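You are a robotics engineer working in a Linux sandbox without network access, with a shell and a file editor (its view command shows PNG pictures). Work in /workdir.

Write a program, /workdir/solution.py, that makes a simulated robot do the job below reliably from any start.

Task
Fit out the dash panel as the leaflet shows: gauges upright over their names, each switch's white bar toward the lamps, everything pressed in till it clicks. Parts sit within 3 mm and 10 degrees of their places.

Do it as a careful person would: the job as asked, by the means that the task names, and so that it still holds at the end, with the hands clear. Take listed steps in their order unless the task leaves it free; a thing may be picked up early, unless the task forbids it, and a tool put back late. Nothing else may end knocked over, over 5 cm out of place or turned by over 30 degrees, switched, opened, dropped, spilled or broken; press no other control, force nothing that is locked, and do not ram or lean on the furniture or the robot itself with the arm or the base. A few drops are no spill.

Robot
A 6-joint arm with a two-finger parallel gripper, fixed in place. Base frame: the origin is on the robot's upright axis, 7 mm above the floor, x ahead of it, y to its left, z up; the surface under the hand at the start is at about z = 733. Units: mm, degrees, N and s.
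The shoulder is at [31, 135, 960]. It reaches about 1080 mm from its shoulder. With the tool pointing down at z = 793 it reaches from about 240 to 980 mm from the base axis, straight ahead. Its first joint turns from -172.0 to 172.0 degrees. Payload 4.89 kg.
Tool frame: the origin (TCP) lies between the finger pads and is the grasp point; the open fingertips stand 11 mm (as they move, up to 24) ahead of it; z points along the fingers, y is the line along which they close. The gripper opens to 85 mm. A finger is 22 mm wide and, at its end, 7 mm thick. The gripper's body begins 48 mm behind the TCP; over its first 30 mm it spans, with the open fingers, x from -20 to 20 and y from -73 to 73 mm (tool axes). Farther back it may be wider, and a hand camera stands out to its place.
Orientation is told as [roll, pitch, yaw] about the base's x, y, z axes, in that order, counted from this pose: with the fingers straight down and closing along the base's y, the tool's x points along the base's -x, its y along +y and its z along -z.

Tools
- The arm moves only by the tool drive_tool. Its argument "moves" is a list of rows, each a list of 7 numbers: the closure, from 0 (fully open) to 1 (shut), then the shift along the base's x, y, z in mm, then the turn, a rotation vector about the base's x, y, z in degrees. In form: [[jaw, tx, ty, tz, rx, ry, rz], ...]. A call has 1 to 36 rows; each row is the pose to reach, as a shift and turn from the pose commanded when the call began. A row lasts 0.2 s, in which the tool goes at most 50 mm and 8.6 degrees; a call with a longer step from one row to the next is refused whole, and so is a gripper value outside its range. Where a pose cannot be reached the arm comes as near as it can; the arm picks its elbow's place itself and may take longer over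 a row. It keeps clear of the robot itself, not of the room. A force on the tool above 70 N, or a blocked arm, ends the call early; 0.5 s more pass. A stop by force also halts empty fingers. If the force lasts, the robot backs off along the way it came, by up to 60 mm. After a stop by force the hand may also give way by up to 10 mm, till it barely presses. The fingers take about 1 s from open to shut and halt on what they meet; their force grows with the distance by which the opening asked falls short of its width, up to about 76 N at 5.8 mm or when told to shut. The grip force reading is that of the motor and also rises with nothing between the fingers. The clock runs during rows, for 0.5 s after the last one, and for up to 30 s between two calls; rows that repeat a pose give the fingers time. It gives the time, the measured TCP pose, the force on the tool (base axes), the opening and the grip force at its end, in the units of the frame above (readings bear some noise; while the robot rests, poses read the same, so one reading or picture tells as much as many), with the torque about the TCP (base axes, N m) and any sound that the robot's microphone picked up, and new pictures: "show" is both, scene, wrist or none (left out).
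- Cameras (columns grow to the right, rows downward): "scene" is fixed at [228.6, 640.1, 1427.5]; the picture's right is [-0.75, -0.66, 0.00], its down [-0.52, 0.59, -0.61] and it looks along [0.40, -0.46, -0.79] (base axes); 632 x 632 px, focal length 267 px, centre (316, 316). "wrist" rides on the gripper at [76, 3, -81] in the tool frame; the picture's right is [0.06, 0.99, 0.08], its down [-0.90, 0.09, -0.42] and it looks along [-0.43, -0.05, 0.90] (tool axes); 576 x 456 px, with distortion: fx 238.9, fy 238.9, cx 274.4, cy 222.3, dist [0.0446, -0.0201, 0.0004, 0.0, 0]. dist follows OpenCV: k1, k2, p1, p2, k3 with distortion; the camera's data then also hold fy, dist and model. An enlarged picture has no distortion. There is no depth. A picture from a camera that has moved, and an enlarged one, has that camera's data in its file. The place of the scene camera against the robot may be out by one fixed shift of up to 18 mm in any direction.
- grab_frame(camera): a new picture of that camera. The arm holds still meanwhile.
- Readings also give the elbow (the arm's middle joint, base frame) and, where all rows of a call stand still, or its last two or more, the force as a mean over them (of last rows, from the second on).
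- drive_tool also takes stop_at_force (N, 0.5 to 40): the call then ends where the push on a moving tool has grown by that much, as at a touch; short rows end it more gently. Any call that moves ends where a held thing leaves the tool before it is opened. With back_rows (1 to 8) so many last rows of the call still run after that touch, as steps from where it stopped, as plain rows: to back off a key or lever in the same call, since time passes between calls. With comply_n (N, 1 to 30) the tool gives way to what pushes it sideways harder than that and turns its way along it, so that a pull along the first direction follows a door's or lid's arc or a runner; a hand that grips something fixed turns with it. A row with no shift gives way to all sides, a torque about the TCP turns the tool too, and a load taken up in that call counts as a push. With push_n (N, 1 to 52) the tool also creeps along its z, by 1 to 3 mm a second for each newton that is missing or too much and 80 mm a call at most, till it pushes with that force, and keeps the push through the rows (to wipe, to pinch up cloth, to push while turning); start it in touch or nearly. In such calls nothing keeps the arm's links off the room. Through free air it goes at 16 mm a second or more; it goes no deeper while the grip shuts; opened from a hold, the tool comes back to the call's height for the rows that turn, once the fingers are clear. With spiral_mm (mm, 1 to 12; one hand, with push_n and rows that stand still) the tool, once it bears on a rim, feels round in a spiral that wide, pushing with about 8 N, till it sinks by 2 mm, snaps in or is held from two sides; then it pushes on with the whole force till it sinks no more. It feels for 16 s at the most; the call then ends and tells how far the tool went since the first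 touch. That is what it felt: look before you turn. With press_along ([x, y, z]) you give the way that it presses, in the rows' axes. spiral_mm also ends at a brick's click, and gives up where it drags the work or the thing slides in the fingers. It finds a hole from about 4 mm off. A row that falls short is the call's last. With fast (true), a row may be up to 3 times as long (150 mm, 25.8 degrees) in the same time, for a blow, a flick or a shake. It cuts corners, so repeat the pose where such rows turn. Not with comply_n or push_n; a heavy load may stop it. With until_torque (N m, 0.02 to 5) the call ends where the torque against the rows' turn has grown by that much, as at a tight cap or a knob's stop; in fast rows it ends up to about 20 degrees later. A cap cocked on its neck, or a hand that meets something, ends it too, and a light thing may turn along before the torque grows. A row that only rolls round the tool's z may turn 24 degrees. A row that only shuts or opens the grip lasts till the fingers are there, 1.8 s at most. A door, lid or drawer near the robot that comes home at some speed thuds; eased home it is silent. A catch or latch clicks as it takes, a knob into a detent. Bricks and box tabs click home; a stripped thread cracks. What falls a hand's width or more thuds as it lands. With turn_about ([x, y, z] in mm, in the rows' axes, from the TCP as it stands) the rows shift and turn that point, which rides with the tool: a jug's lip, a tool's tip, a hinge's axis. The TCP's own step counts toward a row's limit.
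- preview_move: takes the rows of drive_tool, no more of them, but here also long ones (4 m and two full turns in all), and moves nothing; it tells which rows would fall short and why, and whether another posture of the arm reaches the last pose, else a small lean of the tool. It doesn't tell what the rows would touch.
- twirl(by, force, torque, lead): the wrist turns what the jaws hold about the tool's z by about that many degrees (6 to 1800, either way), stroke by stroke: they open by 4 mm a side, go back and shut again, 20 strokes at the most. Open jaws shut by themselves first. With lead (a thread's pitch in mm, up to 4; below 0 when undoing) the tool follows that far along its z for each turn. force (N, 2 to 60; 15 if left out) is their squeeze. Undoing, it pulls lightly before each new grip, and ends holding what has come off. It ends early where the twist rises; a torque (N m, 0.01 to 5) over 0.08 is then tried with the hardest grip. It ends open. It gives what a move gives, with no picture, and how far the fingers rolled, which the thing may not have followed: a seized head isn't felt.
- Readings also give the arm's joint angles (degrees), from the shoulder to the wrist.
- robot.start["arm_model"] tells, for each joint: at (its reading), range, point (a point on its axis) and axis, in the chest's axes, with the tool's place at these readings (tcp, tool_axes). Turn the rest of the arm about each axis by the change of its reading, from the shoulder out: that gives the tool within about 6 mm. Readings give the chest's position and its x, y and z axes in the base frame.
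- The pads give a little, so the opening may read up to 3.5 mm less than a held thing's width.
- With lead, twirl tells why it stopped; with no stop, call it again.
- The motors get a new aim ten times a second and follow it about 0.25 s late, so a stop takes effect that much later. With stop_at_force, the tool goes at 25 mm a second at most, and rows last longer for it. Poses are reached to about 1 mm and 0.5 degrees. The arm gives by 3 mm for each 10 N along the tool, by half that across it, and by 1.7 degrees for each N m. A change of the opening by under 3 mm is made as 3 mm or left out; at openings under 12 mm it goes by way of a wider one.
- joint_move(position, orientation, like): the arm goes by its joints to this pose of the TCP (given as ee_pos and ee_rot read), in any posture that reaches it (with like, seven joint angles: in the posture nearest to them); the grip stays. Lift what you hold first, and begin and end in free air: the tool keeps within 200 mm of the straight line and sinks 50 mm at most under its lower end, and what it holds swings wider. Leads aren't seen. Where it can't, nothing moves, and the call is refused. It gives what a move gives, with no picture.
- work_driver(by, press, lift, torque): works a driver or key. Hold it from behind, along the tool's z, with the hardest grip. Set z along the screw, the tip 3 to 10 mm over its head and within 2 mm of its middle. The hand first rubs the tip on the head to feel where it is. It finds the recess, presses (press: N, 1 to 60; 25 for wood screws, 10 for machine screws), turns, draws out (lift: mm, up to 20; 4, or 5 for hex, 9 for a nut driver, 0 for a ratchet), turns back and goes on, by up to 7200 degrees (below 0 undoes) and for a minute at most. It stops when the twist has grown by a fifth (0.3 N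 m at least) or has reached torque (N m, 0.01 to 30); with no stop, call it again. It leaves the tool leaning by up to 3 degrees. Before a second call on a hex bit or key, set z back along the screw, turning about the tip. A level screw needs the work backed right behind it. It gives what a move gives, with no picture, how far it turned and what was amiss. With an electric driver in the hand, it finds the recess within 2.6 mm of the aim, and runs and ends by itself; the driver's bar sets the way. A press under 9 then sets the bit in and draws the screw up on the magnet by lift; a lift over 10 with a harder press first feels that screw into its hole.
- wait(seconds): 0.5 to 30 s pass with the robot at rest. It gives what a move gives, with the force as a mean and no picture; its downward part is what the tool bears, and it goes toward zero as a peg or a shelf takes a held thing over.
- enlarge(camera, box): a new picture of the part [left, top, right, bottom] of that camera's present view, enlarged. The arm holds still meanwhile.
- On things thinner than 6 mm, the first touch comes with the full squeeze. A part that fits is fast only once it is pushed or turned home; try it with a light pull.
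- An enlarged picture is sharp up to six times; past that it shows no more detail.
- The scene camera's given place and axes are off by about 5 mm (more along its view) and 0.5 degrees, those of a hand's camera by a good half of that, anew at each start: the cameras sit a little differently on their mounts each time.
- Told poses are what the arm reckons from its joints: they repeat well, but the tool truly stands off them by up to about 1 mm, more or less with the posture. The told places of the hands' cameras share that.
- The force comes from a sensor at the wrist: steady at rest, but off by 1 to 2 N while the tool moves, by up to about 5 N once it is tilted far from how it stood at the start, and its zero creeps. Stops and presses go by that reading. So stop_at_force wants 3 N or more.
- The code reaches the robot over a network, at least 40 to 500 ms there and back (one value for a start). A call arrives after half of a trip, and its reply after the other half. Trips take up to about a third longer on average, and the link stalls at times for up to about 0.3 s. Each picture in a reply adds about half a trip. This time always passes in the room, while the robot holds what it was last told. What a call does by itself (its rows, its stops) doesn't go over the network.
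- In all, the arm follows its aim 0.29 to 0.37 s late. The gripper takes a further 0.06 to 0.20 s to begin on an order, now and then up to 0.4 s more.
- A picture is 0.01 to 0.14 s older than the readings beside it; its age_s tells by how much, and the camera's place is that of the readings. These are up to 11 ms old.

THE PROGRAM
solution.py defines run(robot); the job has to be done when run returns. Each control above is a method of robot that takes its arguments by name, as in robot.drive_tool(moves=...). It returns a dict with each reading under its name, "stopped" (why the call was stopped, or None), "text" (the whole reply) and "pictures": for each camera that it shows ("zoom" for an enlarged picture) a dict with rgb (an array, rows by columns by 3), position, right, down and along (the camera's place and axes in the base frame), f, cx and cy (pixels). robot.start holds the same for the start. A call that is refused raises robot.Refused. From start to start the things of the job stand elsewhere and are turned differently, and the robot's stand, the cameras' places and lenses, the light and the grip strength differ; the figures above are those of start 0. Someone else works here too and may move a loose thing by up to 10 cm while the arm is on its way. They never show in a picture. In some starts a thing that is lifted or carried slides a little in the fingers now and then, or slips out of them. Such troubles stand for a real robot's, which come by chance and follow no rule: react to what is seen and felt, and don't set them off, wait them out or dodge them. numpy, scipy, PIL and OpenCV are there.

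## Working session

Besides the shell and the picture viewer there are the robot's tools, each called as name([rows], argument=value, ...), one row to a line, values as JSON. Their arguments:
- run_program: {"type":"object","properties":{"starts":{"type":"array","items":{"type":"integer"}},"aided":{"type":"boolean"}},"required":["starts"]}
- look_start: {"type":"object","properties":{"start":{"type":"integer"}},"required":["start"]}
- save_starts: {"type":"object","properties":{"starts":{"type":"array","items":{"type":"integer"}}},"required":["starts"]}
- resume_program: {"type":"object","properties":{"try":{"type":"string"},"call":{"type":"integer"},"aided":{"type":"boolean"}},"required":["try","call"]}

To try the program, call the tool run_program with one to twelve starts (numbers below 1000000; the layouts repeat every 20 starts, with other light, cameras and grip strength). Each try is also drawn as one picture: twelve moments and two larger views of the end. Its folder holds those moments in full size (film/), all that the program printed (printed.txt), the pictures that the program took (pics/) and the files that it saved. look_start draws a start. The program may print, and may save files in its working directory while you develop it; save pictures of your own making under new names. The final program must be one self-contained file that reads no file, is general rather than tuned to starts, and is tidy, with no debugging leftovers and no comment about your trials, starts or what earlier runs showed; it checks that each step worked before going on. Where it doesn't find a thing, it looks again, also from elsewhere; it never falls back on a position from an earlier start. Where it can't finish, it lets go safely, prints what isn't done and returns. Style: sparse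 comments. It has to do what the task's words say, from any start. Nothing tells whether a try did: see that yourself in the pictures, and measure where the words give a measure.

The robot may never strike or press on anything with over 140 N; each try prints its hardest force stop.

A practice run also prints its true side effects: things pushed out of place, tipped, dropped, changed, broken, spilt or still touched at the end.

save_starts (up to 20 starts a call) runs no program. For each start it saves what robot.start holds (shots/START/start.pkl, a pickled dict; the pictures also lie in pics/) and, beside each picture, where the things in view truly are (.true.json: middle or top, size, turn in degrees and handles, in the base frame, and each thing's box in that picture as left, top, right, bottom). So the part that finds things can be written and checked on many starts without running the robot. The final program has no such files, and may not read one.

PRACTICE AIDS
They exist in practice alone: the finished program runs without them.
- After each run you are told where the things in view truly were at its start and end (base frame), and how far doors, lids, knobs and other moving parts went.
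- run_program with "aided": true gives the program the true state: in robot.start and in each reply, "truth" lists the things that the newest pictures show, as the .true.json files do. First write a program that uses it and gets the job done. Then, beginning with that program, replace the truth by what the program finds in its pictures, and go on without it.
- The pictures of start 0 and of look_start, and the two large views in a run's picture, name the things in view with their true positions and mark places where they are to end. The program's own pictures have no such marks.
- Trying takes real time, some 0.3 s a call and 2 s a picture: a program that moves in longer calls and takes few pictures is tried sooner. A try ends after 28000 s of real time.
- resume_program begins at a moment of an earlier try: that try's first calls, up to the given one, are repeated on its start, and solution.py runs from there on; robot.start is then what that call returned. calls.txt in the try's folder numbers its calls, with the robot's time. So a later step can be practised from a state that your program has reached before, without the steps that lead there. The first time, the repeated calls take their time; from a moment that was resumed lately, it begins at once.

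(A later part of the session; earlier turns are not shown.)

```bash
cd /workdir && sed -n 1,520p solution.py
```

```text
"""Fits out the dash panel: gauges and lamps first, then switches and knobs."""
import itertools
from dataclasses import dataclass, replace
from functools import cache, cached_property

import cv2
import numpy as np
from scipy import ndimage
from scipy.optimize import least_squares, linear_sum_assignment
from scipy.spatial import ConvexHull
from scipy.spatial.transform import Rotation

UP = np.array([0.0, 0.0, 1.0])


# ---------------------------------------------------------------- geometry

def rot_z(deg):
    c, s = np.cos(np.radians(deg)), np.sin(np.radians(deg))
    return np.array([[c, -s, 0], [s, c, 0], [0, 0, 1]])


def rot_y(deg):
    c, s = np.cos(np.radians(deg)), np.sin(np.radians(deg))
    return np.array([[c, 0, s], [0, 1, 0], [-s, 0, c]])


def wrap(deg):
    return (deg + 180.0) % 360.0 - 180.0


def heading(v):
    return float(np.degrees(np.arctan2(v[1], v[0])))


def direction(deg):
    return rot_z(deg)[:, 0]


def unit(v):
    return v / np.maximum(np.linalg.norm(v, axis=-1, keepdims=True), 1e-9)


def ramp(x, zero, one):
    return np.clip((x - zero) / (one - zero), 0, 1)


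def at_height(p, z):
    return np.array([p[0], p[1], z], float)


def flat_dist(a, b):
    return float(np.hypot(a[0] - b[0], a[1] - b[1]))


def tip_reach(gap):
    """How far the fingertips stand ahead of the TCP: they swing on links as they close."""
    return float(np.sqrt(57.5 ** 2 - (gap / 2 - 5.6) ** 2)) - 33.2


def circle(x, y, radius, count):
    """Points on a circle and their outward normals."""
    a = np.linspace(0, 2 * np.pi, count, endpoint=False)
    normals = np.stack([np.cos(a), np.sin(a), 0 * a], 1)
    return normals * radius + [x, y, 0], normals


def rectangle(x, y, width, depth, step, corner):
    """Points on the straight parts of a rectangle and their outward normals."""
    points, normals = [], []
    for n in np.array([[1, 0, 0], [-1, 0, 0], [0, 1, 0], [0, -1, 0]], float):
        out, half = (width / 2, depth / 2) if n[0] else (depth / 2, width / 2)
        half -= corner
        for t in np.linspace(-half, half, int(2 * half / step) + 1):
            points.append(n * out + np.cross(UP, n) * t + [x, y, 0])
            normals.append(n)
    return np.array(points), np.array(normals)


@dataclass
class Frame:
    """A level frame with a scale: the place of the panel or of a part."""
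    origin: np.ndarray
    yaw: float
    scale: float = 1.0

    def to_base(self, local):
        return np.asarray(local, float) * self.scale @ rot_z(self.yaw).T + self.origin

    def to_local(self, points):
        return (np.asarray(points, float) - self.origin) @ rot_z(self.yaw) / self.scale

    def grid(self, width, depth, step):
        u = np.arange(-(width // (2 * step)), width // (2 * step) + 1) * step
        v = np.arange(-(depth // (2 * step)), depth // (2 * step) + 1) * step
        uu, vv = np.meshgrid(u, v)
        return self.to_base(np.dstack([uu, vv, 0 * uu]))


def blur(image, sigma):
    return cv2.GaussianBlur(image, (0, 0), sigma)


def blueness(rgb):
    return rgb[..., 2] / (rgb[..., :2].mean(-1) + 1)


def ground_colour(rgb):
    return np.percentile(rgb, 65, axis=(0, 1)).astype(np.float32)


class View:
    """A picture of the hand's camera. mount corrects the camera's place on the hand."""

    def __init__(self, picture, mount=np.zeros(6)):
        self.picture = picture
        self.rgb = np.asarray(picture["rgb"])
        self.focal = np.array([picture["f"], picture.get("fy", picture["f"])], float)
        self.centre = np.array([picture["cx"], picture["cy"]], float) - 0.5
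        self.dist = np.array(picture.get("dist", np.zeros(5)), float)
        u, _, vt = np.linalg.svd(np.array([picture[k] for k in ("right", "down", "along")], float).T)
        self.position = np.array(picture["position"], float) + picture["hand"][1] @ mount[:3]
        self.axes = u @ vt @ Rotation.from_rotvec(mount[3:], degrees=True).as_matrix()

    @cached_property
    def image(self):
        return blur(self.rgb.astype(np.float32), 0.5)

    @cached_property
    def ground(self):
        return ground_colour(self.image[::4, ::4])

    @property
    def paleness(self):
        return float(self.ground.min())

    @cached_property
    def wood_blueness(self):
        return float(np.percentile(blueness(self.image[::4, ::4]), 30))

    def project(self, points):
        p = (np.asarray(points, float) - self.position) @ self.axes
        depth = np.maximum(p[..., 2], 1e-3)
        x, y = p[..., 0] / depth, p[..., 1] / depth
        k1, k2, p1, p2, k3 = self.dist
        r2 = x * x + y * y
        gain = 1 + r2 * (k1 + r2 * (k2 + r2 * k3))
        xy = np.stack([x * gain + 2 * p1 * x * y + p2 * (r2 + 2 * x * x),
                       y * gain + 2 * p2 * x * y + p1 * (r2 + 2 * y * y)], -1)
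        return np.where(np.asarray(r2 < 2.2)[..., None], xy * self.focal + self.centre, -1e3)

    def rays(self, pixels):
        """Directions of pixels in the camera's own axes."""
        xy = ((np.asarray(pixels, float) - self.centre) / self.focal).reshape(-1, 1, 2)
        xy = cv2.undistortPoints(xy, np.eye(3), self.dist).reshape(-1, 2)
        return np.column_stack([xy, np.ones(len(xy))])

    def meet_level(self, rays, z):
        d = rays @ self.axes.T
        return self.position + d * ((z - self.position[2]) / d[:, 2])[:, None]

    def cast(self, points, z):
        """Where the lines of sight through the points meet a level."""
        ray = points - self.position
        return self.position + ray * (z - self.position[2]) / ray[..., 2:]

    def sees(self, points):
        """Whether points lie inside the picture and not behind the gripper."""
        px = self.project(points)
        seen = ((px > 1) & (px < np.array(self.rgb.shape[1::-1]) - 2)).all(-1)
        tcp, axes, gap = self.picture["hand"]
        eye = (self.position - tcp) @ axes
        ray = (np.asarray(points, float) - tcp) @ axes - eye
        tip = tip_reach(gap) + 3
        for x, inner, outer, end in ((12, 2, 16, tip), (-12, 2, 16, tip), (20, 14, 35, -27)):
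            share = (x - eye[0]) / np.minimum(ray[..., 0], -1e-6)
            y, z = np.abs(eye[1] + share * ray[..., 1]), eye[2] + share * ray[..., 2]
            finger = (y > gap / 2 - inner) & (y < gap / 2 + outer) & (z < end)
            seen &= ~((finger | (z < -35)) & (share < 1))
        return seen

    def sample(self, points):
        """Colours at a two-dimensional array of points."""
        px = self.project(points).astype(np.float32)
        return cv2.remap(self.image, px[..., 0], px[..., 1], cv2.INTER_LINEAR,
                         borderMode=cv2.BORDER_REPLICATE)

    def pixel_size(self, point):
        return float((point - self.position) @ self.axes[:, 2] / self.focal[0])

    def profiles(self, points, normals, tangents, offsets):
        """Colours along each normal, averaged a little sideways."""
        lines = points[:, None] + normals[:, None] * offsets[:, None]
        side = tangents[:, None] * 0.7
        return np.mean([self.sample(lines + k * side) for k in (-1, 0, 1)], 0)


def strongest(strength, offsets):
    """Offset and height of the inner peak of each row; the height is 0 where there is none."""
    inner = strength[:, 1:-1]
    peaks = np.where((inner >= strength[:, :-2]) & (inner > strength[:, 2:]), inner, 0)
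    rows, k = np.arange(len(strength)), peaks.argmax(1) + 1
    a, b, c = (strength[rows, k + i] for i in (-1, 0, 1))
    fine = np.clip(0.5 * (a - c) / np.minimum(a - 2 * b + c, -1e-9), -0.5, 0.5)
    return offsets[k] + fine * (offsets[1] - offsets[0]), peaks.max(1)


def edge_field(image):
    """Edge directions of a colour image as doubled angles, of length near 1 on clear edges."""
    level = blur(np.log(image + 15), 0.7)
    gx, gy = cv2.Sobel(level, -1, 1, 0) / 8, cv2.Sobel(level, -1, 0, 1) / 8
    xx, yy, xy = (gx * gx).sum(2), (gy * gy).sum(2), (gx * gy).sum(2)
    return np.dstack([xx - yy, 2 * xy]) / (xx + yy + 0.04 ** 2)[..., None]


def slide_mean(image, cells, weights=1.0):
    """For each cell of the image, the weighted mean over a pattern of cells round it."""
    half = int(np.abs(cells[:, :2]).max()) + 2
    kernel = np.zeros((2 * half + 1, 2 * half + 1), np.float32)
    cols, rows = (np.round(cells[:, :2]).astype(int) + half).T
    np.add.at(kernel, (rows, cols), weights / len(cells))
    return cv2.filter2D(image, -1, kernel, borderType=cv2.BORDER_CONSTANT)


def edge_match(field, cells, normals):
    """How well an outline, given in cells, fits the edges at each cell."""
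    nx, ny = normals[:, 0], normals[:, 1]
    return slide_mean(field[..., 0], cells, nx * nx - ny * ny) + slide_mean(field[..., 1], cells, 2 * nx * ny)


# ---------------------------------------------------------------- the panel

# Nominal sizes in mm. Panel frame: x to the reader's right, y toward the gauges, z = 0 on its face.
PANEL_SIZE = (340.0, 200.0)
PANEL_HEIGHT = 66.0
GAUGE_SEATS = [(78.0 * i, 50.0) for i in (-1.5, -0.5, 0.5, 1.5)]
LAMP_SEATS = [(56.0 * i, -19.0) for i in (-1.5, -0.5, 0.5, 1.5)]
SWITCH_SEATS = [(46.0 * i, -67.0) for i in (-2, -1, 0, 1, 2)]
KNOB_SEATS = [(-142.0, -60.0), (142.0, -60.0)]
SEATS = GAUGE_SEATS + LAMP_SEATS + SWITCH_SEATS + KNOB_SEATS
GAUGE_HOLE, LAMP_HOLE, SWITCH_HOLE = 52.4, 16.0, (19.4, 28.4)
SPINDLE_HEIGHT = 16.0
# Only for the first look: the height is then measured in pictures and by touch.
ROUGH_FACE_Z = 803.0


def panel_edges():
    """Points on the edges of the panel's face, with normals that point away from the wood."""
    holes = [circle(*s, GAUGE_HOLE / 2, 40) for s in GAUGE_SEATS]
    holes += [circle(*s, LAMP_HOLE / 2, 16) for s in LAMP_SEATS]
    holes += [rectangle(*s, *SWITCH_HOLE, 3.0, 2.5) for s in SWITCH_SEATS]
    points, normals = rectangle(0, 0, *PANEL_SIZE, 6.0, 18.0)
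    return (np.vstack([p for p, _ in holes] + [points]),
            np.vstack([-n for _, n in holes] + [normals]))


def spot_panel(view):
    """The best rough place of the panel in one picture, and its score."""
    step = 2.5
    ahead = view.meet_level(view.rays([view.centre * [1, 0.8]]), ROUGH_FACE_Z)[0]
    grid = Frame(ahead, 0.0).grid(1100, 1100, step)
    field = blur(edge_field(view.sample(grid)) * view.sees(grid)[..., None], 0.7)
    points, normals = panel_edges()

    def match(yaw, scale):
        turn = rot_z(yaw).T
        score = edge_match(field, points @ turn * scale / step, normals @ turn)
        cell = np.unravel_index(score.argmax(), score.shape)
        return float(score[cell]), Frame(grid[cell], yaw, scale)

    facing = heading(ahead) - 90
    tries = [match(facing + a, s) for a in range(-75, 76, 3) for s in (0.92, 0.98, 1.04, 1.1)]
    best = [frame for _, frame in sorted(tries, key=lambda t: -t[0])[:3]]
    return max((match(f.yaw + a, f.scale + s) for f in best for a in (-1, 0, 1) for s in (-0.02, 0, 0.02)),
               key=lambda t: t[0])


def find_panel_edges(view, panel, reach):
    """Indices of the edge points found within reach, and the rays on which they are seen."""
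    points, normals = panel_edges()
    points, normals = panel.to_base(points), normals @ rot_z(panel.yaw).T
    offsets = np.arange(-reach - 1, reach + 1.01, 0.25)
    colours = view.profiles(points, normals, np.cross(UP, normals), offsets)
    slope = ndimage.gaussian_filter1d(colours, 2.0, axis=1, order=1, mode="nearest") * 4
    shift, height = strongest(np.linalg.norm(slope, axis=2)[:, 3:-3], offsets[3:-3])
    sight = view.position - points
    wall = (sight * normals).sum(1) / sight[:, 2]
    # A wall that shows as a thin strip blurs into the edge above it.
    usable = ((wall < 0) | (wall > 0.12 * (reach + 2))) & (height > 3) & view.sees(points)
    index = np.flatnonzero(usable)
    found = points + normals * shift[:, None]
    return index, view.rays(view.project(found))[index]


def fit_panel(pictures, panel, mount, reaches, free_mount):
    """Fits the panel, and if asked the camera's mount, to the pictures.

    Also gives the share of the found edge points that agree with the fit.
    """
    points, normals = panel_edges()
    first = np.r_[panel.origin, panel.yaw, panel.scale, mount]
    # With the hand upright, pictures cannot tell the camera's height on it from the panel's.
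    slack = np.array([100, 100, 20, 30, 0.3, 4, 4, 0, 0.5, 0.5, 0.5]) * (free_mount | np.isin(range(11), (0, 1, 3, 4)))

    def misfit(change, edges):
        x = first + change * slack
        frame, out = Frame(x[:3], x[3], x[4]), []
        for picture, (index, rays) in zip(pictures, edges):
            local = frame.to_local(View(picture, x[5:]).meet_level(rays, x[2]))
            out.append(((local - points[index]) * normals[index]).sum(1))
        return np.concatenate(out + [0.2 * change])

    x, change = first, np.zeros(11)
    for reach in reaches:
        edges = [find_panel_edges(View(p, x[5:]), Frame(x[:3], x[3], x[4]), reach) for p in pictures]
        fit = least_squares(misfit, change, args=(edges,), loss="cauchy", f_scale=reach / 5, ftol=1e-4)
        x, change = first + fit.x * slack, fit.x
    return Frame(x[:3], x[3], x[4]), x[5:], float(np.mean(np.abs(fit.fun) < 0.5))


# ---------------------------------------------------------------- the parts

BEZEL_HEIGHT = 10.5


def lathe(*profile):
    """Corners of a round solid, from (radius, height) pairs."""
    return np.vstack([circle(0, 0, r, 28)[0] + UP * z for r, z in profile])


def slab(width, length, low, high, rise=0.0):
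    return np.array([(i * width / 2, j * length / 2, z) for i in (-1, 1) for j in (-1, 1)
                     for z in (low, high + rise * (j > 0))])


class Kind:
    """A kind of part at nominal size: convex solids on a foot at the origin, and prints on top.

    Its own y points to the top of a dial or to the bar of a switch. sunk is the depth of the foot
    under the panel's face when fitted, grip is the height of the fingertips over the foot, and
    lies lists the (tilt, spin) in which it may end up when it falls. fallen is what it looks like then.
    """

    def __init__(self, name, colour, sunk, grip, lies, solids, prints=()):
        self.name, self.colour, self.sunk, self.grip, self.lies = name, colour, sunk, grip, lies
        self.corners = np.vstack([corners for corners, _ in solids])
        self.width, self.length, self.height = np.ptp(self.corners, axis=0)
        self.round, self.fallen = all(paint == colour for _, _, paint in prints), self
        self.planes, edges, spots = [], [], []
        spread = np.random.default_rng(0)
        for corners, paint in solids:
            hull = ConvexHull(corners)
            self.planes.append(np.unique(hull.equations.round(5), axis=0))
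            for face, (triangle, normal) in enumerate(zip(corners[hull.simplices], hull.equations[:, :3])):
                area = np.linalg.norm(np.cross(*(triangle[1:] - triangle[0]))) / 2
                count = int(area / (self.width / 7) ** 2 + spread.random()) if paint else 0
                spots += [(p, normal, paint) for p in spread.dirichlet([1, 1, 1], count) @ triangle]
                for k, other in enumerate(hull.neighbors[face]):
                    if other > face and normal @ hull.equations[other, :3] < 0.9999:
                        edges += self.edge(*np.delete(triangle, k, 0), normal, hull.equations[other, :3])
        for border, inside, paint in prints:
            for a, b in zip(border, np.roll(border, 1, 0)):
                edges += self.edge(a, b, UP, UP)
            spots += [(p, UP, paint) for p in inside]
        self.edges = np.array(edges).transpose(1, 0, 2)
        self.spots, self.spot_normals, self.paints = (np.array(column) for column in zip(*spots))

    def __str__(self):
        return f"{self.colour} {self.name}"

    @staticmethod
    def edge(a, b, normal, other):
        length = np.linalg.norm(b - a)
        count = max(1, round(length / 2.2))
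        return [(a + (b - a) * (i + 0.5) / count, (b - a) / length, normal, other) for i in range(count)]

    def hidden(self, points, eye):
        hidden = np.zeros(len(points), bool)
        for planes in self.planes:
            outside = points @ planes[:, :3].T + planes[:, 3] + 0.05
            rate = (eye - points) @ planes[:, :3].T + 1e-9
            enter = np.where(rate < 0, -outside / rate, 0).max(1, initial=0)
            hidden |= enter < np.where(rate > 0, -outside / rate, 1).min(1)
        return hidden

    def outline(self, eye):
        """Points and tangents of the edges that show from the eye."""
        points, tangents, first, second = self.edges
        sight = unit(eye - points)
        a, b, bend = (first * sight).sum(1), (second * sight).sum(1), (first * second).sum(1)
        index = np.flatnonzero((a * b < 0) | ((a > 0.1) & (b > 0.1) & ((bend < 0.75) | (bend > 0.9999))))
        index = index[~self.hidden(points[index], eye)]
        curved = ((bend > 0.75) & (bend < 0.9999))[index, None]
        return points[index], np.where(curved, unit(np.cross((first + second)[index], sight[index])), tangents[index])

    def surface(self, eye):
        """Points and paints of the surface that shows from the eye."""
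        index = np.flatnonzero((unit(eye - self.spots) * self.spot_normals).sum(1) > 0.3)
        index = index[~self.hidden(self.spots[index], eye)]
        return self.spots[index], self.paints[index]


def gauge_kind(colour, can):
    def arc(y, radius, first, last, count):
        return np.array([direction(a) * radius + [0, y, top] for a in np.linspace(first, last, count)])

    top = can + BEZEL_HEIGHT
    body = lathe((23.4, 0), (25.2, 1.8), (25.2, can))
    bezel = lathe((29, can), (29, can + 8), (27.2, top))
    dial = arc(0, 25.1, 0, 350, 36), np.vstack([arc(0, r, 170, 370, 12) for r in (20.5, 23)]), "white"
    band = (np.vstack([arc(-5, 13.5, 41, 139, 10), arc(-5, 24.7, 139, 41, 16)]),
            np.vstack([arc(-5, r, 47, 125, 10) for r in (16, 18.5)]), colour)
    blank = dial[0], np.vstack([arc(0, r, 0, 340, r) for r in (6, 14, 22)]), "steel"
    lies = [(tilt, 0) for tilt in (30, 57, 84, 115, 145, 180)]
    kind = Kind("gauge", colour, can, can + 1.2, lies, [(body, None), (bezel, None)], [dial, band])
    kind.fallen = Kind("gauge", "steel", can, can + 1.2, lies, [(body, "steel"), (bezel, None)], [blank])
    return kind


def lamp_kind(colour):
    dome = lathe((9.9, 24), (9.9, 31.5), (8.6, 34.2), (5, 36), (1, 36.6))
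    return Kind("lamp", colour, 20, 21.5, [(tilt, 0) for tilt in (28, 55, 81, 112, 145, 180)],
                [(lathe((7.5, 0), (7.5, 20)), colour), (lathe((10.5, 20), (10.5, 24)), None), (dome, colour)])


def switch_kind(colour):
    def on_rocker(xs, ys):
        return np.array([(x, y, 30.7 + 0.2 * y) for x, y in zip(xs, ys)])

    solids = [(slab(18, 27, 0, 19), colour), (slab(24, 33.5, 19, 27), colour), (slab(18, 26, 27, 28.1, 5.2), colour)]
    bar = on_rocker((-7, 7, 7, -7), (5, 5, 11, 11)), on_rocker(range(-5, 6), [7, 9] * 6)
    lies = [(169, 90), *itertools.product((25, 52, 81, 112), (0, 90, 180, -90))]
    kind = Kind("switch", colour, 19, 20.5, lies, solids, [(*bar, "white")])
    kind.fallen = Kind("switch", colour, 19, 20.5, lies, solids, [(*bar, "shaded white")])
    return kind


GAUGES = [gauge_kind(*sort) for sort in (("yellow", 30), ("red", 34), ("blue", 38), ("green", 42))]
LAMPS = [lamp_kind(colour) for colour in ("orange", "red", "blue", "green")]
SWITCHES = [switch_kind(colour) for colour in ("black", "red")]
KNOB = Kind("knob", "cream", -3, 6, [(tilt, 0) for tilt in (30, 58, 84, 120, 150, 180)],
            [(lathe((8.4, 0), (8.4, 8)), "cream"), (lathe((12.5, 8), (12.5, 19), (5, 20.6)), "cream")])
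KINDS = GAUGES + LAMPS + SWITCHES + [KNOB]
# The block that holds the lamps.
RACK_WIDTH, RACK_HEIGHT, RACK_PITCH, LAMP_BURIED = 60.0, 20.0, 50.0, 12.0


@dataclass(eq=False)
class Part:
    """A part, or the place for one. buried is how much of it stands hidden in a hole."""
    kind: Kind
    foot: np.ndarray
    axes: np.ndarray
    scale: float
    buried: float = 0.0
    score: float = 0.0

    @property
    def yaw(self):
        return heading(self.axes[:, 0])

    @property
    def tilt(self):
        return float(np.degrees(np.arccos(np.clip(self.axes[2, 2], -1, 1))))

    @property
    def middle(self):
        return self.to_base(UP * self.kind.height / 2)

    @property
    def head(self):
        return self.to_base(UP * (self.kind.grip + self.kind.height) / 2)

    @property
    def size(self):
        return max(self.kind.length, self.kind.height) * self.scale

    @property
    def corners(self):
        return self.to_base(self.kind.corners)

    @property
    def looks(self):
        return self.kind.fallen if self.tilt > 22 else self.kind

    @property
    def bottom(self):
        return float(self.corners[:, 2].min())

    @property
    def top(self):
        return float(self.corners[:, 2].max())

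    def to_base(self, local):
        return local * self.scale @ self.axes.T + self.foot

    def to_local(self, points):
        return (points - self.foot) @ self.axes / self.scale

    def moved(self, shift=0.0, turn=np.eye(3), about=None):
        about = self.middle if about is None else about
        return replace(self, foot=about + turn @ (self.foot - about) + shift, axes=turn @ self.axes)

    def resting_on(self, z):
        return self.moved(UP * (z - self.bottom))

    def outline(self, view):
        points, tangents = self.looks.outline(self.to_local(view.position))
        out = points[:, 2] >= self.buried
        return self.to_base(points[out]), tangents[out] @ self.axes.T

    def surface(self, view):
        points, paints = self.looks.surface(self.to_local(view.position))
        out = points[:, 2] >= self.buried
        return self.to_base(points[out]), paints[out]

    def halo(self, view):
        """Points that show just outside the part."""
        sight = unit(view.position - self.middle)
        ring = unit(np.cross(circle(0, 0, 1, 24)[1], sight))
```

run_program(starts=[60,61,62,63,64,65,66,67,68,69,70,71], aided=false)

```text
start 60: the program ran to its end; ended at 760 s after 426 calls; force stops 0; side effects: none; picture: runs/033_start60/film.png
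truly, at the start (base frame, mm): fuel gauge middle [731.0, 651.0, 753.0], turned -59.0 degrees; oil gauge middle [730.0, 525.0, 758.0], turned -132.0 degrees; water gauge middle [653.0, 495.0, 756.0], turned -83.0 degrees; volts gauge middle [644.0, 635.0, 755.0], turned -104.0 degrees; green warning lamp middle [934.0, -80.0, 758.0], turned 153.0 degrees; red warning lamp middle [838.0, 33.0, 758.0], turned -36.0 degrees; blue warning lamp middle [870.0, -5.0, 758.0], turned 79.0 degrees; orange warning lamp middle [902.0, -42.0, 758.0], turned -100.0 degrees; black rocker switch middle [708.0, -8.0, 749.0], turned -77.0 degrees; black rocker switch middle [700.0, -93.0, 749.0], turned -96.0 degrees; red rocker switch middle [621.0, -151.0, 749.0], turned -76.0 degrees; black rocker switch middle [658.0, -21.0, 749.0], turned -95.0 degrees; black rocker switch middle [568.0, 19.0, 749.0], turned -64.0 degrees; cream knob middle [590.0, 489.0, 743.0], turned -39.0 degrees; cream knob middle [522.0, 640.0, 743.0], turned -75.0 degrees
truly, at the end (base frame, mm): fuel gauge middle [764.0, 376.0, 788.0], turned -83.0 degrees; oil gauge middle [770.0, 299.0, 782.0], turned -81.0 degrees; water gauge middle [775.0, 223.0, 784.0], turned -82.0 degrees; volts gauge middle [781.0, 146.0, 786.0], turned -84.0 degrees; green warning lamp middle [699.0, 339.0, 796.0], turned -177.0 degrees; red warning lamp middle [703.0, 284.0, 796.0], turned -26.0 degrees; blue warning lamp middle [707.0, 229.0, 796.0], turned 93.0 degrees; orange warning lamp middle [711.0, 174.0, 796.0], turned -86.0 degrees; black rocker switch middle [661.0, 208.0, 796.0], turned -86.0 degrees; black rocker switch middle [654.0, 298.0, 796.0], turned -86.0 degrees; red rocker switch middle [658.0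, 253.0, 796.0], turned -86.0 degrees; black rocker switch middle [664.0, 162.0, 796.0], turned -86.0 degrees; black rocker switch middle [651.0, 343.0, 796.0], turned -86.0 degrees; cream knob middle [675.0, 114.0, 811.0], turned -85.0 degrees; cream knob middle [655.0, 393.0, 811.0], turned -95.0 degrees; leaflet middle [986.0, 392.0, 874.0], turned -101.0 degrees
The panel is fitted out and every part clicked.

start 61: the program ran to its end; ended at 739 s after 398 calls; force stops 0; side effects: none; picture: runs/033_start61/film.png
truly, at the start (base frame, mm): fuel gauge middle [705.0, 528.0, 767.0], turned -86.0 degrees; oil gauge middle [675.0, 634.0, 773.0], turned -141.0 degrees; water gauge middle [823.0, 636.0, 771.0], turned -53.0 degrees; volts gauge middle [610.0, 520.0, 769.0], turned -116.0 degrees; green warning lamp middle [832.0, -137.0, 773.0], turned 0.0 degrees; red warning lamp middle [775.0, 3.0, 773.0], turned -118.0 degrees; blue warning lamp middle [794.0, -44.0, 773.0], turned -6.0 degrees; orange warning lamp middle [813.0, -90.0, 773.0], turned 34.0 degrees; black rocker switch middle [706.0, -22.0, 763.0], turned -84.0 degrees; black rocker switch middle [713.0, -73.0, 763.0], turned -133.0 degrees; red rocker switch middle [550.0, -68.0, 763.0], turned -53.0 degrees; black rocker switch middle [637.0, -45.0, 763.0], turned 82.0 degrees; black rocker switch middle [691.0, -119.0, 763.0], turned 148.0 degrees; cream knob middle [514.0, 475.0, 757.0], turned -97.0 degrees; cream knob middle [538.0, 611.0, 757.0], turned -103.0 degrees; lamp block middle [804.0, -67.0, 757.0], turned -68.0 degrees
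truly, at the end (base frame, mm): fuel gauge middle [739.0, 385.0, 803.0], turned -85.0 degrees; oil gauge middle [746.0, 306.0, 797.0], turned -84.0 degrees; water gauge middle [754.0, 228.0, 799.0], turned -81.0 degrees; volts gauge middle [762.0, 150.0, 801.0], turned -85.0 degrees; green warning lamp middle [673.0, 345.0, 811.0], turned 35.0 degrees; red warning lamp middle [678.0, 289.0, 811.0], turned -82.0 degrees; blue warning lamp middle [684.0, 233.0, 811.0], turned 30.0 degrees; orange warning lamp middle [689.0, 177.0, 811.0], turned 59.0 degrees; black rocker switch middle [628.0, 302.0, 811.0], turned -84.0 degrees; black rocker switch middle [642.0, 164.0, 811.0], turned -84.0 degrees; red rocker switch middle [633.0, 256.0, 811.0], turned -84.0 degrees; black rocker switch middle [624.0, 348.0, 811.0], turned -84.0 degrees; black rocker switch middle [637.0, 210.0, 811.0], turned -84.0 degrees; cream knob middle [654.0, 114.0, 827.0], turned -121.0 degrees; cream knob middle [626.0, 399.0, 827.0], turned -127.0 degrees; leaflet middle [943.0, 335.0, 887.0], turned -79.0 degrees
The panel is fitted out and every part clicked.

start 62: the program ran to its end; ended at 885 s after 482 calls; force stops 0; side effects: none; picture: runs/033_start62/film.png
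truly, at the start (base frame, mm): fuel gauge middle [532.0, 410.0, 752.0], turned -85.0 degrees; oil gauge middle [750.0, 511.0, 758.0], turned -104.0 degrees; water gauge middle [662.0, 574.0, 756.0], turned -47.0 degrees; volts gauge middle [864.0, 573.0, 754.0], turned -121.0 degrees; green warning lamp middle [806.0, -218.0, 758.0], turned 138.0 degrees; red warning lamp middle [803.0, -115.0, 758.0], turned -113.0 degrees; blue warning lamp middle [802.0, -64.0, 758.0], turned -108.0 degrees; orange warning lamp middle [805.0, -167.0, 758.0], turned -74.0 degrees; black rocker switch middle [534.0, 36.0, 749.0], turned -107.0 degrees; black rocker switch middle [679.0, -142.0, 749.0], turned -118.0 degrees; red rocker switch middle [690.0, -55.0, 749.0], turned -107.0 degrees; black rocker switch middle [540.0, 492.0, 749.0], turned -146.0 degrees; black rocker switch middle [614.0, 8.0, 749.0], turned -128.0 degrees; cream knob middle [542.0, -51.0, 742.0], turned -93.0 degrees; cream knob middle [653.0, 474.0, 742.0], turned -135.0 degrees
truly, at the end (base frame, mm): fuel gauge middle [746.0, 362.0, 790.0], turned -88.0 degrees; oil gauge middle [749.0, 281.0, 783.0], turned -88.0 degrees; water gauge middle [752.0, 201.0, 785.0], turned -88.0 degrees; volts gauge middle [755.0, 121.0, 788.0], turned -88.0 degrees; green warning lamp middle [677.0, 325.0, 798.0], turned -171.0 degrees; red warning lamp middle [679.0, 268.0, 798.0], turned -61.0 degrees; blue warning lamp middle [681.0, 210.0, 798.0], turned -87.0 degrees; orange warning lamp middle [683.0, 153.0, 798.0], turned -56.0 degrees; black rocker switch middle [632.0, 190.0, 797.0], turned -88.0 degrees; black rocker switch middle [627.0, 332.0, 797.0], turned -88.0 degrees; red rocker switch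 middle [630.0, 237.0, 797.0], turned -88.0 degrees; black rocker switch middle [629.0, 284.0, 797.0], turned -88.0 degrees; black rocker switch middle [634.0, 143.0, 797.0], turned -88.0 degrees; cream knob middle [632.0, 383.0, 814.0], turned -74.0 degrees; cream knob middle [643.0, 91.0, 814.0], turned -53.0 degrees; leaflet middle [936.0, 115.0, 863.0], turned -86.0 degrees
The panel is fitted out and every part clicked.

start 63: the program ran to its end; ended at 648 s after 334 calls; force stops 0; side effects: none; picture: runs/033_start63/film.png
truly, at the start (base frame, mm): fuel gauge middle [786.0, 353.0, 766.0], turned -37.0 degrees; oil gauge middle [702.0, 368.0, 772.0], turned -121.0 degrees; water gauge middle [819.0, 439.0, 770.0], turned -86.0 degrees; volts gauge middle [884.0, 534.0, 768.0], turned -154.0 degrees; green warning lamp middle [790.0, -310.0, 772.0], turned 59.0 degrees; red warning lamp middle [789.0, -217.0, 772.0], turned 157.0 degrees; blue warning lamp middle [789.0, -264.0, 772.0], turned -15.0 degrees; orange warning lamp middle [789.0, -170.0, 772.0], turned -133.0 degrees; black rocker switch middle [578.0, -81.0, 763.0], turned -59.0 degrees; black rocker switch middle [578.0, -305.0, 763.0], turned 101.0 degrees; red rocker switch middle [546.0, -140.0, 763.0], turned -114.0 degrees; black rocker switch middle [622.0, -120.0, 763.0], turned -51.0 degrees; black rocker switch middle [703.0, -82.0, 763.0], turned 74.0 degrees; cream knob middle [576.0, 391.0, 757.0], turned -103.0 degrees; cream knob middle [635.0, 383.0, 757.0], turned -73.0 degrees; lamp block middle [789.0, -240.0, 757.0], turned -90.0 degrees
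truly, at the end (base frame, mm): fuel gauge middle [808.0, 234.0, 800.0], turned -94.0 degrees; oil gauge middle [802.0, 161.0, 795.0], turned -95.0 degrees; water gauge middle [797.0, 88.0, 797.0], turned -94.0 degrees; volts gauge middle [791.0, 15.0, 798.0], turned -89.0 degrees; green warning lamp middle [741.0, 208.0, 808.0], turned 115.0 degrees; red warning lamp middle [737.0, 155.0, 808.0], turned -158.0 degrees; blue warning lamp middle [733.0, 103.0, 808.0], turned 10.0 degrees; orange warning lamp middle [729.0, 51.0, 808.0], turned -117.0 degrees; black rocker switch middle [694.0, 176.0, 807.0], turned -94.0 degrees; black rocker switch middle [697.0, 219.0, 807.0], turned -94.0 degrees; red rocker switch middle [690.0, 133.0, 807.0], turned -94.0 degrees; black rocker switch middle [687.0, 90.0, 807.0], turned -95.0 degrees; black rocker switch middle [684.0, 47.0, 807.0], turned -94.0 degrees; cream knob middle [687.0, -1.0, 822.0], turned -127.0 degrees; cream knob middle [707.0, 265.0, 822.0], turned -98.0 degrees; leaflet middle [1018.0, 139.0, 874.0], turned -82.0 degrees
The panel is fitted out and every part clicked.

start 64: the program ran to its end; ended at 724 s after 409 calls; force stops 0; side effects: none; picture: runs/033_start64/film.png
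truly, at the start (base frame, mm): fuel gauge middle [727.0, 601.0, 763.0], turned -27.0 degrees; oil gauge middle [783.0, 498.0, 770.0], turned -117.0 degrees; water gauge middle [671.0, 466.0, 767.0], turned -73.0 degrees; volts gauge middle [906.0, 478.0, 765.0], turned -104.0 degrees; green warning lamp middle [816.0, -62.0, 769.0], turned 127.0 degrees; red warning lamp middle [764.0, -216.0, 769.0], turned -130.0 degrees; blue warning lamp middle [781.0, -164.0, 769.0], turned -114.0 degrees; orange warning lamp middle [799.0, -113.0, 769.0], turned 146.0 degrees; black rocker switch middle [611.0, -210.0, 759.0], turned -31.0 degrees; black rocker switch middle [552.0, 581.0, 759.0], turned 180.0 degrees; red rocker switch middle [613.0, -83.0, 759.0], turned -83.0 degrees; black rocker switch middle [554.0, 40.0, 759.0], turned -84.0 degrees; black rocker switch middle [548.0, 486.0, 759.0], turned -72.0 degrees; cream knob middle [709.0, -65.0, 753.0], turned -95.0 degrees; cream knob middle [668.0, -124.0, 753.0], turned -71.0 degrees
truly, at the end (base frame, mm): fuel gauge middle [780.0, 348.0, 802.0], turned -89.0 degrees; oil gauge middle [781.0, 264.0, 796.0], turned -90.0 degrees; water gauge middle [781.0, 180.0, 798.0], turned -90.0 degrees; volts gauge middle [782.0, 96.0, 800.0], turned -88.0 degrees; green warning lamp middle [706.0, 312.0, 811.0], turned 92.0 degrees; red warning lamp middle [706.0, 252.0, 811.0], turned -68.0 degrees; blue warning lamp middle [707.0, 191.0, 811.0], turned -57.0 degrees; orange warning lamp middle [707.0, 131.0, 811.0], turned 167.0 degrees; black rocker switch middle [654.0, 320.0, 810.0], turned -90.0 degrees; black rocker switch middle [654.0, 271.0, 810.0], turned -90.0 degrees; red rocker switch middle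 [655.0, 221.0, 810.0], turned -89.0 degrees; black rocker switch middle [655.0, 122.0, 810.0], turned -89.0 degrees; black rocker switch middle [655.0, 171.0, 810.0], turned -90.0 degrees; cream knob middle [663.0, 68.0, 827.0], turned -76.0 degrees; cream knob middle [661.0, 374.0, 827.0], turned -52.0 degrees; leaflet middle [1008.0, 194.0, 867.0], turned -73.0 degrees
The panel is fitted out and every part clicked.

start 65: the program ran to its end; ended at 745 s after 436 calls; force stops 0; side effects: none; picture: runs/033_start65/film.png
truly, at the start (base frame, mm): fuel gauge middle [872.0, 548.0, 751.0], turned -34.0 degrees; oil gauge middle [681.0, 419.0, 757.0], turned -139.0 degrees; water gauge middle [706.0, 563.0, 755.0], turned -125.0 degrees; volts gauge middle [791.0, 430.0, 753.0], turned -114.0 degrees; green warning lamp middle [844.0, -246.0, 757.0], turned -132.0 degrees; red warning lamp middle [858.0, -198.0, 757.0], turned -56.0 degrees; blue warning lamp middle [886.0, -102.0, 757.0], turned -173.0 degrees; orange warning lamp middle [872.0, -150.0, 757.0], turned -60.0 degrees; black rocker switch middle [659.0, -188.0, 747.0], turned 114.0 degrees; black rocker switch middle [734.0, -201.0, 747.0], turned -109.0 degrees; red rocker switch middle [784.0, -127.0, 747.0], turned 92.0 degrees; black rocker switch middle [724.0, -116.0, 747.0], turned -40.0 degrees; black rocker switch middle [597.0, -76.0, 747.0], turned -129.0 degrees; cream knob middle [587.0, 340.0, 741.0], turned -136.0 degrees; cream knob middle [610.0, 559.0, 741.0], turned -84.0 degrees
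truly, at the end (base frame, mm): fuel gauge middle [805.0, 275.0, 787.0], turned -91.0 degrees; oil gauge middle [801.0, 197.0, 781.0], turned -93.0 degrees; water gauge middle [796.0, 119.0, 783.0], turned -93.0 degrees; volts gauge middle [792.0, 41.0, 785.0], turned -93.0 degrees; green warning lamp middle [734.0, 246.0, 795.0], turned -74.0 degrees; red warning lamp middle [731.0, 190.0, 795.0], turned 12.0 degrees; blue warning lamp middle [728.0, 134.0, 795.0], turned -116.0 degrees; orange warning lamp middle [725.0, 78.0, 795.0], turned -43.0 degrees; black rocker switch middle [679.0, 118.0, 795.0], turned -92.0 degrees; black rocker switch middle [684.0, 210.0, 795.0], turned -93.0 degrees; red rocker switch middle [681.0, 164.0, 795.0], turned -93.0 degrees; black rocker switch middle [677.0, 72.0, 795.0], turned -93.0 degrees; black rocker switch middle [686.0, 256.0, 795.0], turned -93.0 degrees; cream knob middle [681.0, 22.0, 810.0], turned -159.0 degrees; cream knob middle [696.0, 306.0, 810.0], turned -106.0 degrees; leaflet middle [993.0, 266.0, 855.0], turned -85.0 degrees
The panel is fitted out and every part clicked.

start 66: the program ran to its end; ended at 559 s after 332 calls; force stops 0; side effects: none; picture: runs/033_start66/film.png
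truly, at the start (base frame, mm): fuel gauge middle [897.0, 478.0, 752.0], turned -82.0 degrees; oil gauge middle [854.0, 347.0, 758.0], turned -131.0 degrees; water gauge middle [772.0, 475.0, 756.0], turned -118.0 degrees; volts gauge middle [744.0, 374.0, 754.0], turned -138.0 degrees; green warning lamp middle [775.0, -234.0, 758.0], turned -151.0 degrees; red warning lamp middle [766.0, -283.0, 758.0], turned -89.0 degrees; blue warning lamp middle [784.0, -184.0, 758.0], turned 146.0 degrees; orange warning lamp middle [792.0, -135.0, 758.0], turned 34.0 degrees; black rocker switch middle [676.0, -177.0, 749.0], turned -84.0 degrees; black rocker switch middle [706.0, -239.0, 749.0], turned -120.0 degrees; red rocker switch middle [587.0, -311.0, 749.0], turned -106.0 degrees; black rocker switch middle [624.0, -130.0, 749.0], turned -85.0 degrees; black rocker switch middle [565.0, -71.0, 749.0], turned -81.0 degrees; cream knob middle [617.0, 433.0, 743.0], turned -90.0 degrees; cream knob middle [697.0, 410.0, 743.0], turned -97.0 degrees
truly, at the end (base frame, mm): fuel gauge middle [799.0, 235.0, 789.0], turned -94.0 degrees; oil gauge middle [792.0, 158.0, 783.0], turned -96.0 degrees; water gauge middle [785.0, 80.0, 785.0], turned -95.0 degrees; volts gauge middle [778.0, 2.0, 787.0], turned -96.0 degrees; green warning lamp middle [728.0, 209.0, 797.0], turned -96.0 degrees; red warning lamp middle [723.0, 153.0, 797.0], turned -64.0 degrees; blue warning lamp middle [717.0, 97.0, 797.0], turned -157.0 degrees; orange warning lamp middle [712.0, 41.0, 797.0], turned 50.0 degrees; black rocker switch middle [668.0, 84.0, 796.0], turned -95.0 degrees; black rocker switch middle [664.0, 38.0, 796.0], turned -95.0 degrees; red rocker switch middle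 [672.0, 130.0, 796.0], turned -95.0 degrees; black rocker switch middle [676.0, 175.0, 796.0], turned -95.0 degrees; black rocker switch middle [681.0, 221.0, 796.0], turned -95.0 degrees; cream knob middle [692.0, 270.0, 812.0], turned -115.0 degrees; cream knob middle [666.0, -13.0, 812.0], turned -122.0 degrees; leaflet middle [1013.0, 10.0, 869.0], turned -106.0 degrees
The panel is fitted out and every part clicked.

start 67: the program ran to its end; ended at 739 s after 450 calls; force stops 0; side effects: none; picture: runs/033_start67/film.png
truly, at the start (base frame, mm): fuel gauge middle [687.0, 465.0, 769.0], turned -82.0 degrees; oil gauge middle [916.0, 424.0, 775.0], turned -155.0 degrees; water gauge middle [750.0, 536.0, 773.0], turned -97.0 degrees; volts gauge middle [824.0, 482.0, 771.0], turned -91.0 degrees; green warning lamp middle [804.0, -175.0, 775.0], turned -3.0 degrees; red warning lamp middle [841.0, -75.0, 775.0], turned -1.0 degrees; blue warning lamp middle [785.0, -224.0, 775.0], turned 71.0 degrees; orange warning lamp middle [823.0, -125.0, 775.0], turned -69.0 degrees; black rocker switch middle [698.0, -28.0, 765.0], turned -72.0 degrees; black rocker switch middle [687.0, -105.0, 765.0], turned -106.0 degrees; red rocker switch middle [573.0, -106.0, 765.0], turned -14.0 degrees; black rocker switch middle [705.0, -165.0, 765.0], turned -53.0 degrees; black rocker switch middle [627.0, -162.0, 765.0], turned -99.0 degrees; cream knob middle [553.0, 507.0, 759.0], turned -100.0 degrees; cream knob middle [573.0, 428.0, 759.0], turned -87.0 degrees; lamp block middle [813.0, -150.0, 758.0], turned -111.0 degrees
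truly, at the end (base frame, mm): fuel gauge middle [792.0, 325.0, 807.0], turned -90.0 degrees; oil gauge middle [791.0, 242.0, 801.0], turned -89.0 degrees; water gauge middle [790.0, 159.0, 803.0], turned -91.0 degrees; volts gauge middle [789.0, 76.0, 805.0], turned -91.0 degrees; green warning lamp middle [719.0, 291.0, 816.0], turned -22.0 degrees; red warning lamp middle [718.0, 231.0, 816.0], turned -22.0 degrees; blue warning lamp middle [717.0, 172.0, 816.0], turned 100.0 degrees; orange warning lamp middle [716.0, 112.0, 816.0], turned -50.0 degrees; black rocker switch middle [665.0, 104.0, 815.0], turned -90.0 degrees; black rocker switch middle [667.0, 251.0, 815.0], turned -91.0 degrees; red rocker switch middle [666.0, 202.0, 815.0], turned -91.0 degrees; black rocker switch middle [665.0, 153.0, 815.0], turned -91.0 degrees; black rocker switch middle [668.0, 300.0, 815.0], turned -91.0 degrees; cream knob middle [676.0, 353.0, 832.0], turned -121.0 degrees; cream knob middle [671.0, 51.0, 832.0], turned -107.0 degrees; leaflet middle [1016.0, 76.0, 870.0], turned -88.0 degrees
The panel is fitted out and every part clicked.

start 68: the program ran to its end; ended at 741 s after 401 calls; force stops 0; side effects: none; picture: runs/033_start68/film.png
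truly, at the start (base frame, mm): fuel gauge middle [659.0, -230.0, 760.0], turned -76.0 degrees; oil gauge middle [819.0, -328.0, 767.0], turned 169.0 degrees; water gauge middle [955.0, -412.0, 765.0], turned -171.0 degrees; volts gauge middle [889.0, -147.0, 762.0], turned -139.0 degrees; green warning lamp middle [447.0, -756.0, 767.0], turned -168.0 degrees; red warning lamp middle [374.0, -834.0, 767.0], turned 87.0 degrees; blue warning lamp middle [483.0, -717.0, 767.0], turned 105.0 degrees; orange warning lamp middle [410.0, -795.0, 767.0], turned 108.0 degrees; black rocker switch middle [401.0, -666.0, 757.0], turned -150.0 degrees; black rocker switch middle [331.0, -691.0, 757.0], turned -135.0 degrees; red rocker switch middle [279.0, -723.0, 757.0], turned -138.0 degrees; black rocker switch middle [368.0, -570.0, 757.0], turned -135.0 degrees; black rocker switch middle [299.0, -644.0, 757.0], turned -169.0 degrees; cream knob middle [778.0, -231.0, 750.0], turned -125.0 degrees; cream knob middle [708.0, -174.0, 750.0], turned -155.0 degrees
truly, at the end (base frame, mm): fuel gauge middle [732.0, -423.0, 799.0], turned -141.0 degrees; oil gauge middle [666.0, -475.0, 793.0], turned -142.0 degrees; water gauge middle [601.0, -527.0, 795.0], turned -142.0 degrees; volts gauge middle [536.0, -579.0, 797.0], turned -142.0 degrees; green warning lamp middle [658.0, -387.0, 807.0], turned -131.0 degrees; red warning lamp middle [611.0, -424.0, 807.0], turned 126.0 degrees; blue warning lamp middle [564.0, -462.0, 807.0], turned 124.0 degrees; orange warning lamp middle [517.0, -499.0, 807.0], turned 123.0 degrees; black rocker switch middle [633.0, -341.0, 807.0], turned -142.0 degrees; black rocker switch middle [517.0, -434.0, 807.0], turned -141.0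 degrees; red rocker switch middle [556.0, -403.0, 807.0], turned -141.0 degrees; black rocker switch middle [594.0, -372.0, 807.0], turned -141.0 degrees; black rocker switch middle [479.0, -464.0, 807.0], turned -141.0 degrees; cream knob middle [441.0, -503.0, 824.0], turned -156.0 degrees; cream knob middle [679.0, -314.0, 824.0], turned 174.0 degrees; leaflet middle [806.0, -695.0, 876.0], turned -148.0 degrees
The panel is fitted out and every part clicked.

start 69: the program ran to its end; ended at 710 s after 435 calls; force stops 0; side effects: none; picture: runs/033_start69/film.png
truly, at the start (base frame, mm): fuel gauge middle [828.0, 555.0, 757.0], turned -31.0 degrees; oil gauge middle [808.0, 438.0, 763.0], turned -160.0 degrees; water gauge middle [893.0, 490.0, 761.0], turned -97.0 degrees; volts gauge middle [706.0, 435.0, 759.0], turned -124.0 degrees; green warning lamp middle [834.0, -148.0, 763.0], turned 131.0 degrees; red warning lamp middle [846.0, -192.0, 763.0], turned 101.0 degrees; black rocker switch middle [712.0, -25.0, 754.0], turned -99.0 degrees; black rocker switch middle [708.0, -112.0, 754.0], turned -129.0 degrees; red rocker switch middle [607.0, -165.0, 754.0], turned 123.0 degrees; black rocker switch middle [696.0, 568.0, 754.0], turned -159.0 degrees; black rocker switch middle [599.0, 407.0, 754.0], turned -128.0 degrees; cream knob middle [671.0, -263.0, 748.0], turned -115.0 degrees; cream knob middle [661.0, -122.0, 748.0], turned -97.0 degrees
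truly, at the end (base frame, mm): fuel gauge middle [785.0, 284.0, 791.0], turned -89.0 degrees; oil gauge middle [784.0, 212.0, 785.0], turned -90.0 degrees; water gauge middle [782.0, 140.0, 787.0], turned -90.0 degrees; volts gauge middle [781.0, 68.0, 789.0], turned -90.0 degrees; green warning lamp middle [720.0, 255.0, 798.0], turned 170.0 degrees; red warning lamp middle [720.0, 203.0, 798.0], turned 120.0 degrees; blue warning lamp middle [719.0, 151.0, 798.0], turned -63.0 degrees; orange warning lamp middle [718.0, 100.0, 798.0], turned 119.0 degrees; black rocker switch middle [674.0, 93.0, 797.0], turned -91.0 degrees; black rocker switch middle [676.0, 220.0, 797.0], turned -91.0 degrees; red rocker switch middle [675.0, 178.0, 797.0], turned -91.0 degrees; black rocker switch middle [676.0, 263.0, 797.0], turned -91.0 degrees; black rocker switch middle [674.0, 135.0, 797.0], turned -91.0 degrees; cream knob middle [683.0, 309.0, 812.0], turned -97.0 degrees; cream knob middle [679.0, 47.0, 812.0], turned -79.0 degrees; leaflet middle [1001.0, 88.0, 866.0], turned -93.0 degrees
The panel is fitted out and every part clicked.

start 70: the program ran to its end; ended at 669 s after 386 calls; force stops 0; side effects: none; picture: runs/033_start70/film.png
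truly, at the start (base frame, mm): fuel gauge middle [769.0, 575.0, 759.0], turned -88.0 degrees; oil gauge middle [648.0, 585.0, 765.0], turned -107.0 degrees; water gauge middle [561.0, 401.0, 763.0], turned -76.0 degrees; volts gauge middle [836.0, 455.0, 761.0], turned -138.0 degrees; green warning lamp middle [772.0, -62.0, 765.0], turned 57.0 degrees; red warning lamp middle [779.0, -15.0, 765.0], turned 77.0 degrees; blue warning lamp middle [765.0, -109.0, 765.0], turned -175.0 degrees; orange warning lamp middle [758.0, -156.0, 765.0], turned 22.0 degrees; black rocker switch middle [551.0, 577.0, 756.0], turned -32.0 degrees; black rocker switch middle [673.0, -123.0, 756.0], turned -97.0 degrees; red rocker switch middle [704.0, -36.0, 756.0], turned 88.0 degrees; black rocker switch middle [560.0, 470.0, 756.0], turned -76.0 degrees; black rocker switch middle [552.0, -31.0, 756.0], turned -133.0 degrees; cream knob middle [535.0, 30.0, 750.0], turned -88.0 degrees; cream knob middle [684.0, -215.0, 750.0], turned -108.0 degrees
truly, at the end (base frame, mm): fuel gauge middle [776.0, 333.0, 793.0], turned -88.0 degrees; oil gauge middle [776.0, 259.0, 788.0], turned -87.0 degrees; water gauge middle [777.0, 185.0, 789.0], turned -89.0 degrees; volts gauge middle [777.0, 111.0, 791.0], turned -89.0 degrees; green warning lamp middle [711.0, 301.0, 801.0], turned 120.0 degrees; red warning lamp middle [711.0, 248.0, 801.0], turned 94.0 degrees; blue warning lamp middle [711.0, 195.0, 801.0], turned -122.0 degrees; orange warning lamp middle [712.0, 142.0, 801.0], turned 41.0 degrees; black rocker switch middle [666.0, 265.0, 800.0], turned -89.0 degrees; black rocker switch middle [666.0, 178.0, 800.0], turned -90.0 degrees; red rocker switch middle [666.0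, 221.0, 800.0], turned -90.0 degrees; black rocker switch middle [665.0, 308.0, 800.0], turned -89.0 degrees; black rocker switch middle [666.0, 135.0, 800.0], turned -90.0 degrees; cream knob middle [672.0, 356.0, 815.0], turned -67.0 degrees; cream knob middle [673.0, 87.0, 815.0], turned -81.0 degrees; leaflet middle [973.0, 175.0, 870.0], turned -94.0 degrees
The panel is fitted out and every part clicked.

start 71: the program ran to its end; ended at 868 s after 420 calls; force stops 0; side effects: none; picture: runs/033_start71/film.png
truly, at the start (base frame, mm): fuel gauge middle [687.0, 430.0, 765.0], turned -51.0 degrees; oil gauge middle [779.0, 424.0, 771.0], turned -132.0 degrees; water gauge middle [830.0, 502.0, 769.0], turned -122.0 degrees; volts gauge middle [709.0, 511.0, 767.0], turned -107.0 degrees; green warning lamp middle [835.0, -218.0, 771.0], turned 6.0 degrees; red warning lamp middle [806.0, -117.0, 771.0], turned -113.0 degrees; blue warning lamp middle [820.0, -168.0, 771.0], turned 1.0 degrees; orange warning lamp middle [849.0, -269.0, 771.0], turned 97.0 degrees; black rocker switch middle [534.0, -13.0, 761.0], turned -61.0 degrees; black rocker switch middle [535.0, 425.0, 761.0], turned -136.0 degrees; red rocker switch middle [499.0, -157.0, 761.0], turned 64.0 degrees; black rocker switch middle [590.0, -81.0, 761.0], turned -61.0 degrees; black rocker switch middle [565.0, -268.0, 761.0], turned 108.0 degrees; cream knob middle [643.0, -98.0, 755.0], turned -104.0 degrees; cream knob middle [631.0, 509.0, 755.0], turned -106.0 degrees
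truly, at the end (base frame, mm): fuel gauge middle [775.0, 288.0, 803.0], turned -93.0 degrees; oil gauge middle [771.0, 206.0, 797.0], turned -94.0 degrees; water gauge middle [766.0, 124.0, 799.0], turned -94.0 degrees; volts gauge middle [762.0, 41.0, 801.0], turned -94.0 degrees; green warning lamp middle [701.0, 258.0, 811.0], turned 32.0 degrees; red warning lamp middle [697.0, 199.0, 811.0], turned -88.0 degrees; blue warning lamp middle [694.0, 139.0, 811.0], turned 18.0 degrees; orange warning lamp middle [691.0, 80.0, 811.0], turned 122.0 degrees; black rocker switch middle [642.0, 123.0, 811.0], turned -93.0 degrees; black rocker switch middle [648.0, 220.0, 811.0], turned -94.0 degrees; red rocker switch middle [645.0, 172.0, 811.0], turned -93.0 degrees; black rocker switch middle [640.0, 75.0, 811.0], turned -93.0 degrees; black rocker switch middle [650.0, 269.0, 811.0], turned -93.0 degrees; cream knob middle [644.0, 22.0, 828.0], turned -88.0 degrees; cream knob middle [661.0, 321.0, 828.0], turned -130.0 degrees; leaflet middle [984.0, 211.0, 882.0], turned -89.0 degrees
The panel is fitted out and every part clicked.
```

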